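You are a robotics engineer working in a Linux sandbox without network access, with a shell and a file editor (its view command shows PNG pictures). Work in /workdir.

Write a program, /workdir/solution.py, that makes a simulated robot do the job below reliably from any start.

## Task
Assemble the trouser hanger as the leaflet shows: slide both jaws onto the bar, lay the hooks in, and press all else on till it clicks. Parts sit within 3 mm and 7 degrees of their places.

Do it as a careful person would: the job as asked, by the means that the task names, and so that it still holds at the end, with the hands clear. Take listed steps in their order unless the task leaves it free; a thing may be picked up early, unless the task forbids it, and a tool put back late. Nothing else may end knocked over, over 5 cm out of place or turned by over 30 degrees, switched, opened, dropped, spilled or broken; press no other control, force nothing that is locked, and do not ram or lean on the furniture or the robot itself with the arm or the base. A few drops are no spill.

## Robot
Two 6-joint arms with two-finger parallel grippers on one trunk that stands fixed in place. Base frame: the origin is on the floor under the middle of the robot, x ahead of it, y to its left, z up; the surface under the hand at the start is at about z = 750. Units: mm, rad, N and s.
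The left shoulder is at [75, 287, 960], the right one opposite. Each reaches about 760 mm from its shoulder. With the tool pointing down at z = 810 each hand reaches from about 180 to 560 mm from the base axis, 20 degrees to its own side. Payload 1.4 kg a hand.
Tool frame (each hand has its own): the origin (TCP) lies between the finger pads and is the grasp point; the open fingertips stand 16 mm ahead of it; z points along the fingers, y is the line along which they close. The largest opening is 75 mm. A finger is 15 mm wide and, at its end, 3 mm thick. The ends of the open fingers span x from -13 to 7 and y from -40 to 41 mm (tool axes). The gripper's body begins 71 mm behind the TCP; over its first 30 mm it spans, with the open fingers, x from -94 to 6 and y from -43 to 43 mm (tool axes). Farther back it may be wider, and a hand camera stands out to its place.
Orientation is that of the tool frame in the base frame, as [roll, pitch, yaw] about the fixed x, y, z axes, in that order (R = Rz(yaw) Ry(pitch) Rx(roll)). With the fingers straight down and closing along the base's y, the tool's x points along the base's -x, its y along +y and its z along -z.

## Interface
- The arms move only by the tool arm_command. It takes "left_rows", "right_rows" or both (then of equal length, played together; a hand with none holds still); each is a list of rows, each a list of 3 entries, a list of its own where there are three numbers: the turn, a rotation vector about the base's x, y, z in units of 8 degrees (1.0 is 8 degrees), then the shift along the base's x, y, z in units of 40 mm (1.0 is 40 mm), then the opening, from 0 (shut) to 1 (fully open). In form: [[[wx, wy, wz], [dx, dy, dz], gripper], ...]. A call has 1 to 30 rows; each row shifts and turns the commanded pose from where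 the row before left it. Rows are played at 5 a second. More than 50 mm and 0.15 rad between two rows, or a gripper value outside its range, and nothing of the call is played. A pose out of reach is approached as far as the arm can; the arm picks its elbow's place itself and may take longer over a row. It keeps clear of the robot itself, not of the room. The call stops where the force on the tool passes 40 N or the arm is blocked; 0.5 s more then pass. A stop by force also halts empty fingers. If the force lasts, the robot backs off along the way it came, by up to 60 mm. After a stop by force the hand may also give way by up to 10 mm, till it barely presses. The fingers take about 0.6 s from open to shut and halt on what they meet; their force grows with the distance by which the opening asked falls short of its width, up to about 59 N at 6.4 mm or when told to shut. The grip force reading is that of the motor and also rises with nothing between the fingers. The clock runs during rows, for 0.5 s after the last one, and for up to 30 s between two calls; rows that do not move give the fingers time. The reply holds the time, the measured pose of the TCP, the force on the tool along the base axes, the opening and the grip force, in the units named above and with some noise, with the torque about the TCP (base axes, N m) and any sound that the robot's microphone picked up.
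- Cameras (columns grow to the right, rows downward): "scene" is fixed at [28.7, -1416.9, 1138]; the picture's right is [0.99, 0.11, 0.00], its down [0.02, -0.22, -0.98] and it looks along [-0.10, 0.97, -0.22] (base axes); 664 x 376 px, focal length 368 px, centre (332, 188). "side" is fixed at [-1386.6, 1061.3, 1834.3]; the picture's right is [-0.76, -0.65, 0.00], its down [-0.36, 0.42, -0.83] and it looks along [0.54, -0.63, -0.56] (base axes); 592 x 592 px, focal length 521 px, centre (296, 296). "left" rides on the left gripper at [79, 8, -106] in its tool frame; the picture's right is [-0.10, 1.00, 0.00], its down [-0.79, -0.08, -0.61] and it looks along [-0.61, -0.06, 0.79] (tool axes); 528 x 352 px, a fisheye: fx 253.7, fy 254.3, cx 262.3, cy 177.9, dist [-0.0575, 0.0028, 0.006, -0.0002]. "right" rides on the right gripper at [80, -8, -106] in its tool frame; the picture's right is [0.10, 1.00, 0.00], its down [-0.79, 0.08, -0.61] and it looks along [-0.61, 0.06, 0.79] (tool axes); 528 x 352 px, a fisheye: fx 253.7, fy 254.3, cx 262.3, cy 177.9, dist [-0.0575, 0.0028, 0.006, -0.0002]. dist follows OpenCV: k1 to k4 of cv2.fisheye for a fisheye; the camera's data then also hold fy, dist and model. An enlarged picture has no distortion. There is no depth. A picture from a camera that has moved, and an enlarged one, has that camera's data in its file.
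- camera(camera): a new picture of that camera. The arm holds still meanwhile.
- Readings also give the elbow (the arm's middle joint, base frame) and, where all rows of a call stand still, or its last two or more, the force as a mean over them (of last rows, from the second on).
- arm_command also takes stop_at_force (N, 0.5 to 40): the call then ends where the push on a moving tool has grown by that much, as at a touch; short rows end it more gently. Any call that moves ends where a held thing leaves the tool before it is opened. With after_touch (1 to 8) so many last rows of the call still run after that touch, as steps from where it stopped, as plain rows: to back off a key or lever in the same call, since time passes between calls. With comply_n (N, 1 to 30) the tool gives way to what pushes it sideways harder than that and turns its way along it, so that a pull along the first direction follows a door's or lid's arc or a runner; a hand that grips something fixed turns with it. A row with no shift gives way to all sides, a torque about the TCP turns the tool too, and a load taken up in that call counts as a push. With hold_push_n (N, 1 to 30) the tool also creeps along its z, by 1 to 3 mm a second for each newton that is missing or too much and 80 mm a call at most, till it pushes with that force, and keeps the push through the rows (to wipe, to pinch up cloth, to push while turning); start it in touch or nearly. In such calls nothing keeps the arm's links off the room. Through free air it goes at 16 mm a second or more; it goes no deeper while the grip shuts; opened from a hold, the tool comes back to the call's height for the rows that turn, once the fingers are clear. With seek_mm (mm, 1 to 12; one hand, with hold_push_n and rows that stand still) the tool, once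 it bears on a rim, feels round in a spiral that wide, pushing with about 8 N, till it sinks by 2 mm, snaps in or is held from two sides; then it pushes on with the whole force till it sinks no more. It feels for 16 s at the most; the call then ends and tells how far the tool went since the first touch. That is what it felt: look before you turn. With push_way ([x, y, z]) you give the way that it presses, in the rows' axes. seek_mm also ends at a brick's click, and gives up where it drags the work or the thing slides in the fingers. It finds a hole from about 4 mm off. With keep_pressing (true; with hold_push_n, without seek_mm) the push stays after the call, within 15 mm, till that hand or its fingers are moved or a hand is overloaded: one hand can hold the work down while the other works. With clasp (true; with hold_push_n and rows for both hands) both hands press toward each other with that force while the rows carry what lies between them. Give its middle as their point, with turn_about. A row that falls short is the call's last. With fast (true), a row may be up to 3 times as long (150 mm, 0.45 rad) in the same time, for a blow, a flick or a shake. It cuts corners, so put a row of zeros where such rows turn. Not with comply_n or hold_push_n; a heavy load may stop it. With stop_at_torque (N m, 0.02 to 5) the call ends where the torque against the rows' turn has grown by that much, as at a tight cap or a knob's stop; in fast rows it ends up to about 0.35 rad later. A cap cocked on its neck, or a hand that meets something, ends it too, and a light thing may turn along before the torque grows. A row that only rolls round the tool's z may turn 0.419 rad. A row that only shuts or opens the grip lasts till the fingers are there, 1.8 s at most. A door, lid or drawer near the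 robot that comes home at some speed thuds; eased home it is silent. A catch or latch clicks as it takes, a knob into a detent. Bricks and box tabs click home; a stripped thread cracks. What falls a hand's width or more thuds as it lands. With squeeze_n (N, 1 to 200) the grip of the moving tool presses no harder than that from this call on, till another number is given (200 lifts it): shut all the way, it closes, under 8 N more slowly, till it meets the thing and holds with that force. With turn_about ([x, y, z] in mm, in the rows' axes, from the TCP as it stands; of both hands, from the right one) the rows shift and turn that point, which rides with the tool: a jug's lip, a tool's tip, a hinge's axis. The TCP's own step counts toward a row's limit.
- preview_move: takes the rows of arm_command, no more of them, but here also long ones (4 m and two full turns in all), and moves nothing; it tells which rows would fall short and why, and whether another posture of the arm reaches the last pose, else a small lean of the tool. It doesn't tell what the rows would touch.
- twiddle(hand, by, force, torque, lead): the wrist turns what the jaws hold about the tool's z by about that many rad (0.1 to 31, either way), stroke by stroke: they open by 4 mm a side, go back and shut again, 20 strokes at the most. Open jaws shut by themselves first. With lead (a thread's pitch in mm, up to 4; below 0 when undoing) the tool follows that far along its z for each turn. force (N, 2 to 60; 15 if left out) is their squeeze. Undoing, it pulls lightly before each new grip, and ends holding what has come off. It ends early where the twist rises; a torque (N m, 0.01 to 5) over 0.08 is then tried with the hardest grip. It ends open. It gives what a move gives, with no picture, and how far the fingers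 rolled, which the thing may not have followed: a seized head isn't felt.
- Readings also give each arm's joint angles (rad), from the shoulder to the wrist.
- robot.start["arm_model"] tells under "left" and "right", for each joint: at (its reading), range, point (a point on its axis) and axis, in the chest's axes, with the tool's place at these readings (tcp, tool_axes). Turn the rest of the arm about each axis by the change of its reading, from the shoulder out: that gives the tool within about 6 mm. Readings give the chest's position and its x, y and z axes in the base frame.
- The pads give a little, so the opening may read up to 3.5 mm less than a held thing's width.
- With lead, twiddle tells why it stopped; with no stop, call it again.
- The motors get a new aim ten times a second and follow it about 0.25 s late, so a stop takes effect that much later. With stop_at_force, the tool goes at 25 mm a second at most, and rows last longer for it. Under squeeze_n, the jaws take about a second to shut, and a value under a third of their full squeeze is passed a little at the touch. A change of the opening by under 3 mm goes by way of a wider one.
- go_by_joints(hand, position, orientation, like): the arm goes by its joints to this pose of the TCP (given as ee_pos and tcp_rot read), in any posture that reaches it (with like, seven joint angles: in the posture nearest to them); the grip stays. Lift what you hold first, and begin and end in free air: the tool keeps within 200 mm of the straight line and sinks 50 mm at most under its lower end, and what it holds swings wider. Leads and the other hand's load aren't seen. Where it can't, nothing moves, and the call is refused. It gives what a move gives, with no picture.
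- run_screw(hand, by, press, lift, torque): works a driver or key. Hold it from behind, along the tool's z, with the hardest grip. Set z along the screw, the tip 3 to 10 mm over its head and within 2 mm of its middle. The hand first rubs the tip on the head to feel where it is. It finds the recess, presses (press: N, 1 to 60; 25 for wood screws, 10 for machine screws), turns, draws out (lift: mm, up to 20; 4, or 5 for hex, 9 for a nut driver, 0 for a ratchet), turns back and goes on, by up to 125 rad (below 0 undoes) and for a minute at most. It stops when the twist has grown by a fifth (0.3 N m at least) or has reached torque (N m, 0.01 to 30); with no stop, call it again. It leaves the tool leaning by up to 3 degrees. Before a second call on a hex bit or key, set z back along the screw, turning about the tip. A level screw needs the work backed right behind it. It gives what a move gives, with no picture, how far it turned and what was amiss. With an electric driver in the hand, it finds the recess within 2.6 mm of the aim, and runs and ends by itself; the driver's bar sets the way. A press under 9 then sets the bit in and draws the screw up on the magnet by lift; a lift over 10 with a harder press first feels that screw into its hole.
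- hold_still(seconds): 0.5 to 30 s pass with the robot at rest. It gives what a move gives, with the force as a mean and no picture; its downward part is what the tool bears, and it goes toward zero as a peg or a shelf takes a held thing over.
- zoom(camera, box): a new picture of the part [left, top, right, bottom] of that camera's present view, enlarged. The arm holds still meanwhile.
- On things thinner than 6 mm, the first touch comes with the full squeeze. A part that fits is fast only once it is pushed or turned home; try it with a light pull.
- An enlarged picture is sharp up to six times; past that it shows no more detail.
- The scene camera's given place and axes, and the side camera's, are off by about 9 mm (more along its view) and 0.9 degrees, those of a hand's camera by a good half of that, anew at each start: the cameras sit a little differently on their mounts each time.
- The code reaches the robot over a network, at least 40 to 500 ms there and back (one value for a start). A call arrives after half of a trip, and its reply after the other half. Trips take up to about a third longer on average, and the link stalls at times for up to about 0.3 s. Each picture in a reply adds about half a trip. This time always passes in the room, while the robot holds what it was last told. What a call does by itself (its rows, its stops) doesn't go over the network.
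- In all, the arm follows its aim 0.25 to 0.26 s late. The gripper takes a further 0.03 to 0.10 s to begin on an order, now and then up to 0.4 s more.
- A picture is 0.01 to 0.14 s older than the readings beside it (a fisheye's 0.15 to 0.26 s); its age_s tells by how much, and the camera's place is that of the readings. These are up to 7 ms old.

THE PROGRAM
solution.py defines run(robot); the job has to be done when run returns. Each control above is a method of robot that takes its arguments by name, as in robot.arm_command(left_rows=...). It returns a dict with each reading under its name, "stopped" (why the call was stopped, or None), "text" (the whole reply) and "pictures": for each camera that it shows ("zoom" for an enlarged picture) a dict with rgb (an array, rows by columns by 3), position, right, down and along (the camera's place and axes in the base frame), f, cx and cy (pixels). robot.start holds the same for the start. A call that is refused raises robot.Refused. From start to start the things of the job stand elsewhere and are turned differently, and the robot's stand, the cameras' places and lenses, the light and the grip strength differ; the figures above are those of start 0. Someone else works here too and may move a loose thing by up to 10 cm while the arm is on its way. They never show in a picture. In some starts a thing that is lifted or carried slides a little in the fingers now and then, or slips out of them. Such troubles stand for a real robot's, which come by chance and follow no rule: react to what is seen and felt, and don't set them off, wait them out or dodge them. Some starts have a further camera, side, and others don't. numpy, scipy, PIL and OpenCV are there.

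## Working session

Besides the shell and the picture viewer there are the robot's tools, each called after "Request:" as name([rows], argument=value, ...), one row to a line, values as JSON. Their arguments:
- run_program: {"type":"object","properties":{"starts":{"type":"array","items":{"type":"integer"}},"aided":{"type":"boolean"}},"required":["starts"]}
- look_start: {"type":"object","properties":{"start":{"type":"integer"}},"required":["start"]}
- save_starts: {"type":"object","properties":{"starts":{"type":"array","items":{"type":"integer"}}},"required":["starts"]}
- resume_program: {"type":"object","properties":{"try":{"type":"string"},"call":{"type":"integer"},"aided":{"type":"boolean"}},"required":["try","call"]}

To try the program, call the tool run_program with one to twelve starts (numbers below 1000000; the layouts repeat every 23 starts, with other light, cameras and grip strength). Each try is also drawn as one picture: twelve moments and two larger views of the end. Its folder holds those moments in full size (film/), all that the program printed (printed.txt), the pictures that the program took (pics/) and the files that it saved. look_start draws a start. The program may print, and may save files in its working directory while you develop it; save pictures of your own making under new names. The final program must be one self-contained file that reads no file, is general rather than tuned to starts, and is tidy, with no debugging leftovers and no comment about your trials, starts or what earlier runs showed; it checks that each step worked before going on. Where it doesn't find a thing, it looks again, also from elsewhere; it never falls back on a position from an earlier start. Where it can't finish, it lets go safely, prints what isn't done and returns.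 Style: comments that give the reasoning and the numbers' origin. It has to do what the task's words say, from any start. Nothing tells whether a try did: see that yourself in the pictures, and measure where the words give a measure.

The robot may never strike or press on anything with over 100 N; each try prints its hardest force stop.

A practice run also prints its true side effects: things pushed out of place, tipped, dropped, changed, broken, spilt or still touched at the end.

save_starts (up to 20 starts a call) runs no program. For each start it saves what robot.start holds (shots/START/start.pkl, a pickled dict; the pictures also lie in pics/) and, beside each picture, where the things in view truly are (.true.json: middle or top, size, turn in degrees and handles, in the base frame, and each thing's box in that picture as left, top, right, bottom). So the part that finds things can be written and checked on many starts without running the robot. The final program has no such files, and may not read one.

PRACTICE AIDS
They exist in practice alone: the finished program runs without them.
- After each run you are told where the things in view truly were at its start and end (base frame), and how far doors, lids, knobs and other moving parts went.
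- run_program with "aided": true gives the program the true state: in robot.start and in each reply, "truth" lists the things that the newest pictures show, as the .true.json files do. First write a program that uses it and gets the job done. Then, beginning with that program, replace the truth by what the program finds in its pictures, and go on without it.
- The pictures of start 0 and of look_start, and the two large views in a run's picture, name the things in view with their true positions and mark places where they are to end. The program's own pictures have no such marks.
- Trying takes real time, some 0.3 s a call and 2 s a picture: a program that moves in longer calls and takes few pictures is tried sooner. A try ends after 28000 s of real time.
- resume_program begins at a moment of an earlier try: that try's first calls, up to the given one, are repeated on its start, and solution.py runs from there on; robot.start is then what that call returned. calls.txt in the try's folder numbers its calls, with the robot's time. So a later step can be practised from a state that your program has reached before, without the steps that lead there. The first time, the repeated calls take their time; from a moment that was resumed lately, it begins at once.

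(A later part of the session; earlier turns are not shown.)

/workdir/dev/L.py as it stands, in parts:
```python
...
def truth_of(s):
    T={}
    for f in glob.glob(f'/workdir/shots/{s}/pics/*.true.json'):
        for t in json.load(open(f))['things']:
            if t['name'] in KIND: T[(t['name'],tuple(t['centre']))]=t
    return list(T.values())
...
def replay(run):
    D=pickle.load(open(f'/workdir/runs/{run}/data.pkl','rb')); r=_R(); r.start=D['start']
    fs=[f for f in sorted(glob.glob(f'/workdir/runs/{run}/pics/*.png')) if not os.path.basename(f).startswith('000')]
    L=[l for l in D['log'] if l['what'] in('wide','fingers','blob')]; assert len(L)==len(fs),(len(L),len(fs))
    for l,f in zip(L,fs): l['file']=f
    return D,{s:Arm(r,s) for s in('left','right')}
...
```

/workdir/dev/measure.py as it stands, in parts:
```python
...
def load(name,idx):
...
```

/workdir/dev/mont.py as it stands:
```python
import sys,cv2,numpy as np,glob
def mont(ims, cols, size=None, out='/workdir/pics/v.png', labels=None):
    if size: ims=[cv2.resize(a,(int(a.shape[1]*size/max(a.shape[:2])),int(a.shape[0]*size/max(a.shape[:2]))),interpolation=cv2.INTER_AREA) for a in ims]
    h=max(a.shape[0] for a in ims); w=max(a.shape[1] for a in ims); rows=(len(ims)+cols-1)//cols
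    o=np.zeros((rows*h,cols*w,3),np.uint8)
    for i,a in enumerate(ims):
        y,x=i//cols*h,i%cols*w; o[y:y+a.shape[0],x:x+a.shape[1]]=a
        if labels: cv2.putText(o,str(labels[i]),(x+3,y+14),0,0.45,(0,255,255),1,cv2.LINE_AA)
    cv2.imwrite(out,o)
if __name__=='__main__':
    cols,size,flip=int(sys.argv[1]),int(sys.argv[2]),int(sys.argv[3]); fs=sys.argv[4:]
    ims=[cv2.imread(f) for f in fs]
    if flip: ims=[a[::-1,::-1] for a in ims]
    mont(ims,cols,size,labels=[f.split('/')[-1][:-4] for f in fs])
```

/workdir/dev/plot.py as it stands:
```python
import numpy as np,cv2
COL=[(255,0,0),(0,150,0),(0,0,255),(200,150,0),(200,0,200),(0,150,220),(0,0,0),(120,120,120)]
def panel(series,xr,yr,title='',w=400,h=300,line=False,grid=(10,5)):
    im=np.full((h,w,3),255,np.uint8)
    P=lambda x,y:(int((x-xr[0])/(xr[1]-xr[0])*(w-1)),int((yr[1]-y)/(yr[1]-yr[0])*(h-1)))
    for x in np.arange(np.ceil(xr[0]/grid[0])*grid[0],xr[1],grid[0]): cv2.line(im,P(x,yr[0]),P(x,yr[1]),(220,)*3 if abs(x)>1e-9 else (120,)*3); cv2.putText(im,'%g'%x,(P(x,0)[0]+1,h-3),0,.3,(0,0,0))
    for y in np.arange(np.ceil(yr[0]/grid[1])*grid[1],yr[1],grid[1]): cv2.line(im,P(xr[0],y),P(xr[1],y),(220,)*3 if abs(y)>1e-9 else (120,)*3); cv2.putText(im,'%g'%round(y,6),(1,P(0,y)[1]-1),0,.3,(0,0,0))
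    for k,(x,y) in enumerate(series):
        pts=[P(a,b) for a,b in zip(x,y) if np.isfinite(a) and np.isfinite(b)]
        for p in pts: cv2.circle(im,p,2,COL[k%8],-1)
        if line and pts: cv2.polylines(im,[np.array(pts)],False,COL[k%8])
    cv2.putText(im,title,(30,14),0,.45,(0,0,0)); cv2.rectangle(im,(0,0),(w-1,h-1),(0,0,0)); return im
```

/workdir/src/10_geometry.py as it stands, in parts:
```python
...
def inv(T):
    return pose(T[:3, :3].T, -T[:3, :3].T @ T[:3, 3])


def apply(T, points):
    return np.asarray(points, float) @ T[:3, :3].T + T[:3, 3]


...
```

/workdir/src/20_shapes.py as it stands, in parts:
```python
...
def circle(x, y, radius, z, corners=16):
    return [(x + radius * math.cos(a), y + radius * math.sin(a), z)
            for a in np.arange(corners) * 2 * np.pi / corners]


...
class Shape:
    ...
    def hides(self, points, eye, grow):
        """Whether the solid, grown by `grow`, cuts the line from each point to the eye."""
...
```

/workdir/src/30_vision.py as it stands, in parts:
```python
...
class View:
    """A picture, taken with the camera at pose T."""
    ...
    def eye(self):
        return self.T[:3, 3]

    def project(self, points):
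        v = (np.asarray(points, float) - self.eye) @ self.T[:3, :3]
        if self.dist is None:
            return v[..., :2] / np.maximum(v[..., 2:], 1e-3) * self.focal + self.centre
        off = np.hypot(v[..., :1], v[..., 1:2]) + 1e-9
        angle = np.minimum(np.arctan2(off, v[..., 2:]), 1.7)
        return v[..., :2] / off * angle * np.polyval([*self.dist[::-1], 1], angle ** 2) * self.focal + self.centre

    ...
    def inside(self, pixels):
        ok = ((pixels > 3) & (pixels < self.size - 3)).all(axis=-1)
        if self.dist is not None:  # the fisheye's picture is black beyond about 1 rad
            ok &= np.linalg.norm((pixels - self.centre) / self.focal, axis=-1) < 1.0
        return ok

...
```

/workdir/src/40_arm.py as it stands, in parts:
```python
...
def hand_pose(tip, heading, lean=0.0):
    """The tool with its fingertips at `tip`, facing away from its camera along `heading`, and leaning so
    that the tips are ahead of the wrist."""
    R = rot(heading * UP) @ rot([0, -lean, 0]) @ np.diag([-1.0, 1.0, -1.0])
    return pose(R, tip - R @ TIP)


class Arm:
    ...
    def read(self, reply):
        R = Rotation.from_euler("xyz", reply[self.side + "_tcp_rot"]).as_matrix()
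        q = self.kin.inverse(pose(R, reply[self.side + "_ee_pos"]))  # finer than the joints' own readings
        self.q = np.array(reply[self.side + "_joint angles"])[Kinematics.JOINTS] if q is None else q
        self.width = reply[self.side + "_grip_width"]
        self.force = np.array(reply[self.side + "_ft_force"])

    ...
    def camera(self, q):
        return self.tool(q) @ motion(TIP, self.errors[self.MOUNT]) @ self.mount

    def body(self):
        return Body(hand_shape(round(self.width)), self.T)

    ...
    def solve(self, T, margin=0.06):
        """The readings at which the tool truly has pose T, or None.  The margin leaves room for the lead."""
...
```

View /workdir/pics/v.png

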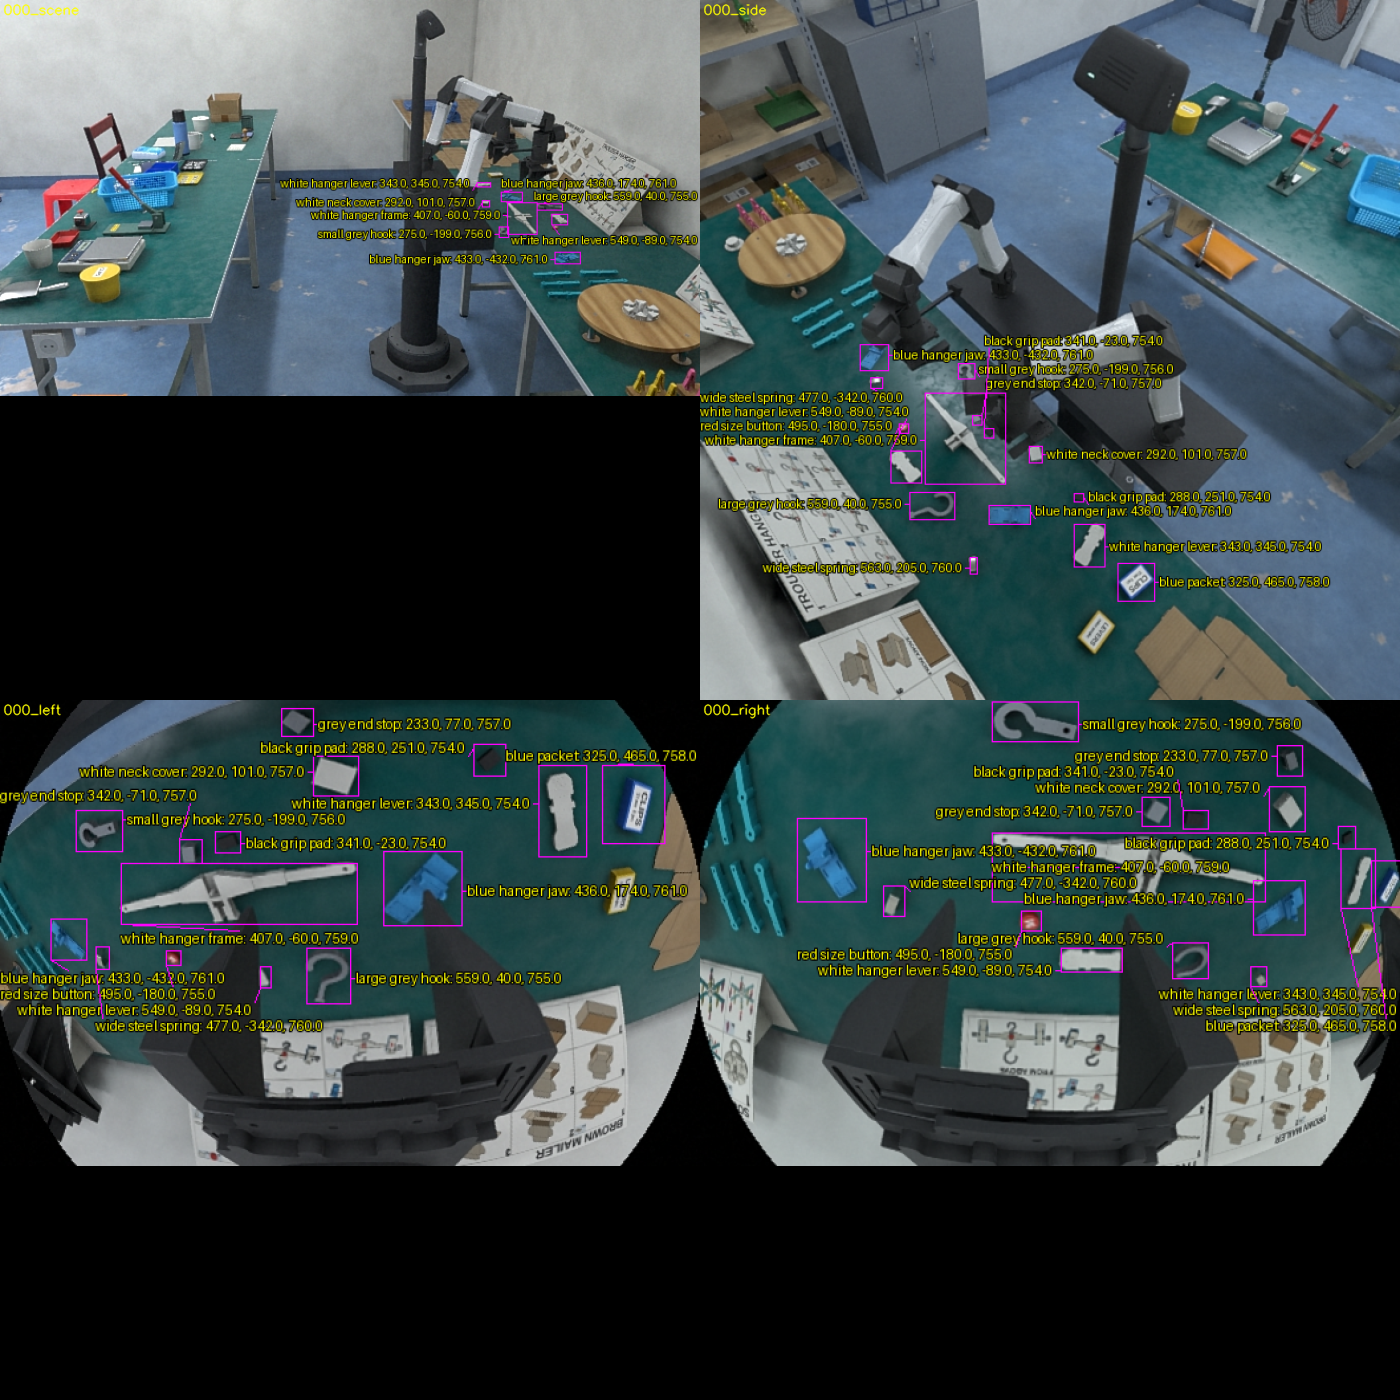

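```bash
cd /workdir && ls runs/011_start2/pics | head -14; head -8 runs/011_start2/calls.txt; python3 - <<'E'
import pickle
D=pickle.load(open('/workdir/runs/011_start2/data.pkl','rb'))
print([k for k in D['start']]); print(D['start']['truth'][:2]); print(D['start']['arm_model']['left']['range'])
E
cat > /tmp/sv.py <<'E'
exec(open('/workdir/dev/L.py').read())
D,A=replay('011_start2'); a=A['left']
def cover(poses):
    im=np.zeros((200,300,3),np.uint8)
    idx=np.indices((200,300)).reshape(2,-1).T; P=np.c_[idx*5+[0,-750],np.full(len(idx),755)]
    cnt=np.zeros(len(P),int)
    for a in A.values():
      for p,h,l in poses:
        q=a.solve(hand_pose(np.array(p)*[1,a.sign,1],np.radians(h)*a.sign,np.radians(l)),0.12)
        if q is None: print('no ik',p); continue
        a.q=q; a.width=75; v=View(a.lens,a.camera(q)); hb=a.body()
        ok=v.inside(v.project(P))&(np.linalg.norm(P-v.eye,axis=1)<min(1.8*(v.eye[2]-750),430))
        ok&=~hb.shape.hides(apply(inv(hb.T),P),apply(inv(hb.T),v.eye),2)
        ok=cv2.erode(ok.reshape(200,300).astype(np.uint8),np.ones((9,9),np.uint8)).ravel()
        cnt+=ok
    im[:]=np.array([(0,0,0),(0,0,255),(0,200,255),(0,255,0),(255,255,255)])[np.minimum(cnt,4)].reshape(200,300,3)
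    im=cv2.resize(im,None,fx=2,fy=2,interpolation=cv2.INTER_NEAREST)
    for s in range(12):
        for t in truth_of(s): cv2.circle(im,(int((t['centre'][1]+750)/2.5),int(t['centre'][0]/2.5)),2,(255,0,0),-1)
    return im[::-1,::-1]
P1=[((330,320,920),0,0),((330,70,920),-20,0),((400,170,850),65,5),((520,40,880),-25,25),((600,240,880),-10,30),((470,370,880),-50,20)]
P2=[((300,330,920),0,0),((290,70,920),-15,0),((400,170,850),65,5),((570,60,930),-25,25),((630,290,930),0,25),((470,370,880),-50,20)]
P3=[((300,330,920),0,0),((290,70,920),-15,0),((400,170,850),65,5),((540,110,910),-30,20),((600,230,930),15,25),((470,370,880),-50,20)]
mont([cover(P1),cover(P2),cover(P3)],2)
E
OMP_NUM_THREADS=1 python3 /tmp/sv.py
```

```text
000_left.json
000_left.png
000_right.json
000_right.png
000_scene.json
000_scene.png
000_side.json
000_side.png
006_left.json
006_left.png
007_zoom.json
007_zoom.png
008_zoom.json
008_zoom.png
1 5.1 s arm_command
2 9.3 s arm_command
3 12.3 s arm_command
4 12.4 s camera
5 12.6 s zoom
6 12.8 s zoom
7 13.0 s zoom
8 13.1 s zoom
['stopped', 'text', 'time_s', 'left_ee_pos', 'left_tcp_rot', 'left_ft_force', 'left_ft_torque', 'left_grip_width', 'left_grasp_force', 'left_joint angles', 'left_elbow', 'right_ee_pos', 'right_tcp_rot', 'right_ft_force', 'right_ft_torque', 'right_grip_width', 'right_grasp_force', 'right_joint angles', 'right_elbow', 'chest position', 'chest axes', 'truth', 'pictures', 'arm_model']
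[{'name': 'white hanger frame', 'centre': [407.0, -60.0, 759.0], 'size': [332.0, 64.0, 19.0], 'yaw': -90.0, 'tilt': 0, 'foot_top_z': [750.0, 769.0]}, {'name': 'large grey hook', 'centre': [559.0, 40.0, 755.0], 'size': [56.0, 102.0, 10.0], 'yaw': 69.0, 'tilt': 0, 'foot_top_z': [750.0, 760.0]}]
[[-2.58309, 3.01942], [-1.53589, 2.05949], [0.0, 0.0], [0.03491, 3.05433], [-1.53589, 1.53589], [0.03491, 3.10669], [-2.05949, 2.05949]]
no ik (570, 60, 930)
no ik (630, 290, 930)
no ik (570, 60, 930)
no ik (630, 290, 930)
```

View /workdir/pics/v.png

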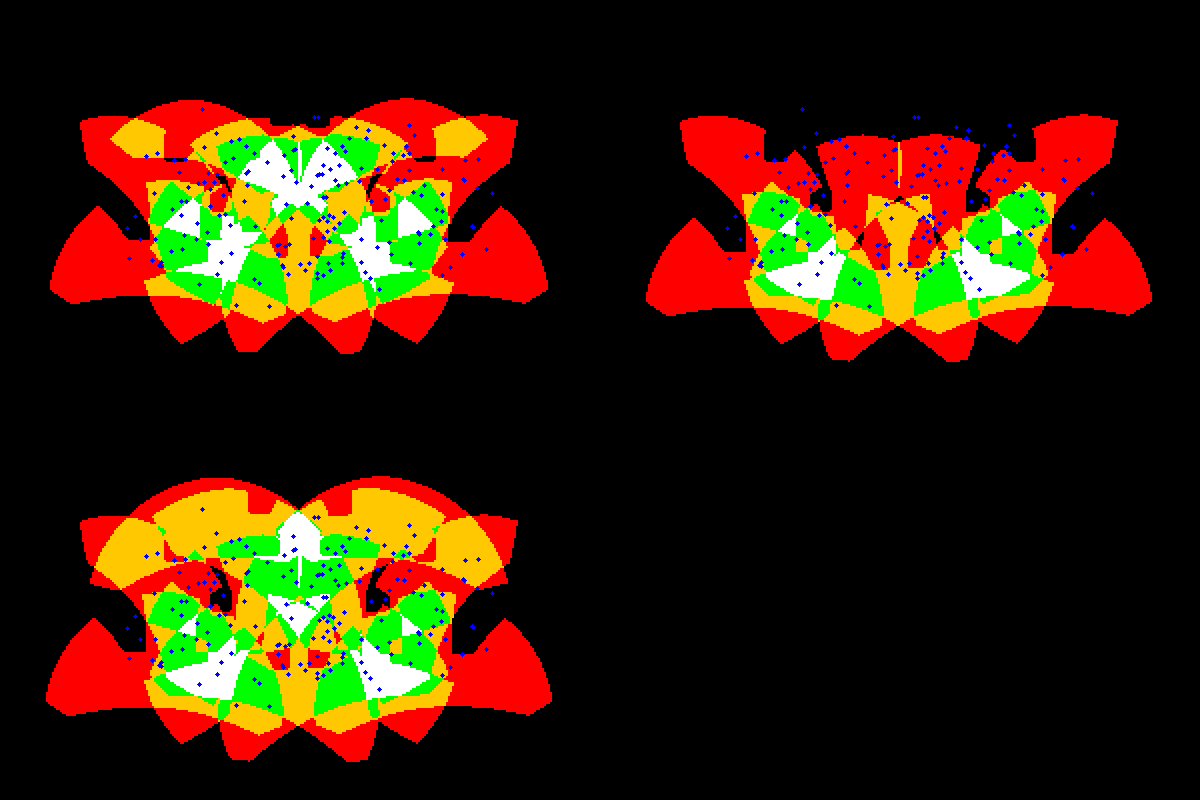

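```bash
cd /workdir && cat > /tmp/sv.py <<'E'
exec(open('/workdir/dev/L.py').read())
D,A=replay('011_start2'); a=A['left']; a.errors[:]=0
idx=np.indices((100,151)).reshape(2,-1).T; P=np.c_[idx*10+[0,-750],np.full(len(idx),755)]
def cov(p,h,l,w):
    q=a.solve(hand_pose(np.array(p),np.radians(h),np.radians(l)),0.22)
    if q is None: return None
    a.q=q; a.width=w; v=View(a.lens,a.camera(q)); hb=a.body()
    d=np.linalg.norm(P-v.eye,axis=1)
    ok=v.inside(v.project(P))&(d<min(1.8*(v.eye[2]-750),430)+15)
    ok[ok]&=~hb.shape.hides(apply(inv(hb.T),P[ok]),apply(inv(hb.T),v.eye),2)
    return cv2.erode(ok.reshape(100,151).astype(np.uint8),cv2.getStructuringElement(cv2.MORPH_ELLIPSE,(7,7))).astype(int)
reg=((P[:,0]>=200)&(P[:,0]<=760)&(np.abs(P[:,1])<=520)&(np.hypot(P[:,0],P[:,1])<820)).reshape(100,151)
rng=np.random.default_rng(0); ims=[]
for w in (75,0):
    C=[]
    while len(C)<1500:
        c=((int(rng.integers(26,59))*10,int(rng.integers(4,46))*10,int(rng.choice([880,900,920]))),int(rng.integers(-6,7))*10,int(rng.integers(0,7))*5)
        m=cov(*c,w)
        if m is not None: C.append((c,m+m[:,::-1]))
    M=np.array([m[reg] for _,m in C]); val=np.array([0,1,1.35,1.42]+[1.43]*30)
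    f=cov((400,170,850),65,5,w); f=f+f[:,::-1]
    best=(0,None)
    for rep in range(6):
        S=list(rng.integers(0,len(C),5))
        for it in range(20):
            k=it%5; base=f[reg]+sum(M[s] for j,s in enumerate(S) if j!=k); sc=val[base+M].mean(1); S[k]=int(sc.argmax())
        best=max(best,(sc.max(),S))
    S=best[1]; cnt=f+sum(C[s][1] for s in S); print(w,best[0],[C[s][0] for s in S],np.bincount(cnt[reg])/reg.sum())
    im=np.array([(0,0,0),(0,0,255),(0,200,255),(0,255,0),(255,255,255)],np.uint8)[np.minimum(cnt,4)]
    im=cv2.resize(im,None,fx=3,fy=3,interpolation=cv2.INTER_NEAREST)
    for s in range(12):
        for t in truth_of(s): cv2.circle(im,(int((t['centre'][1]+755)*.3),int((t['centre'][0]+5)*.3)),1,(255,0,0),-1)
    ims.append(im[::-1,::-1])
mont(ims,2)
E
OMP_NUM_THREADS=1 python3 /tmp/sv.py
```

```text
75 1.3292983377077863 [((580, 260, 900), 20, 25), ((280, 270, 880), 10, 0), ((560, 240, 920), 40, 25), ((410, 230, 880), 30, 0), ((350, 280, 880), -20, 5)] [0.01 0.11 0.55 0.3  0.04]
0 1.355373578302712 [((260, 200, 900), 10, 0), ((490, 250, 880), 30, 5), ((450, 310, 880), -40, 0), ((340, 250, 900), 40, 0), ((560, 250, 920), 30, 25)] [0.01 0.07 0.4  0.43 0.09 0.  ]
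```

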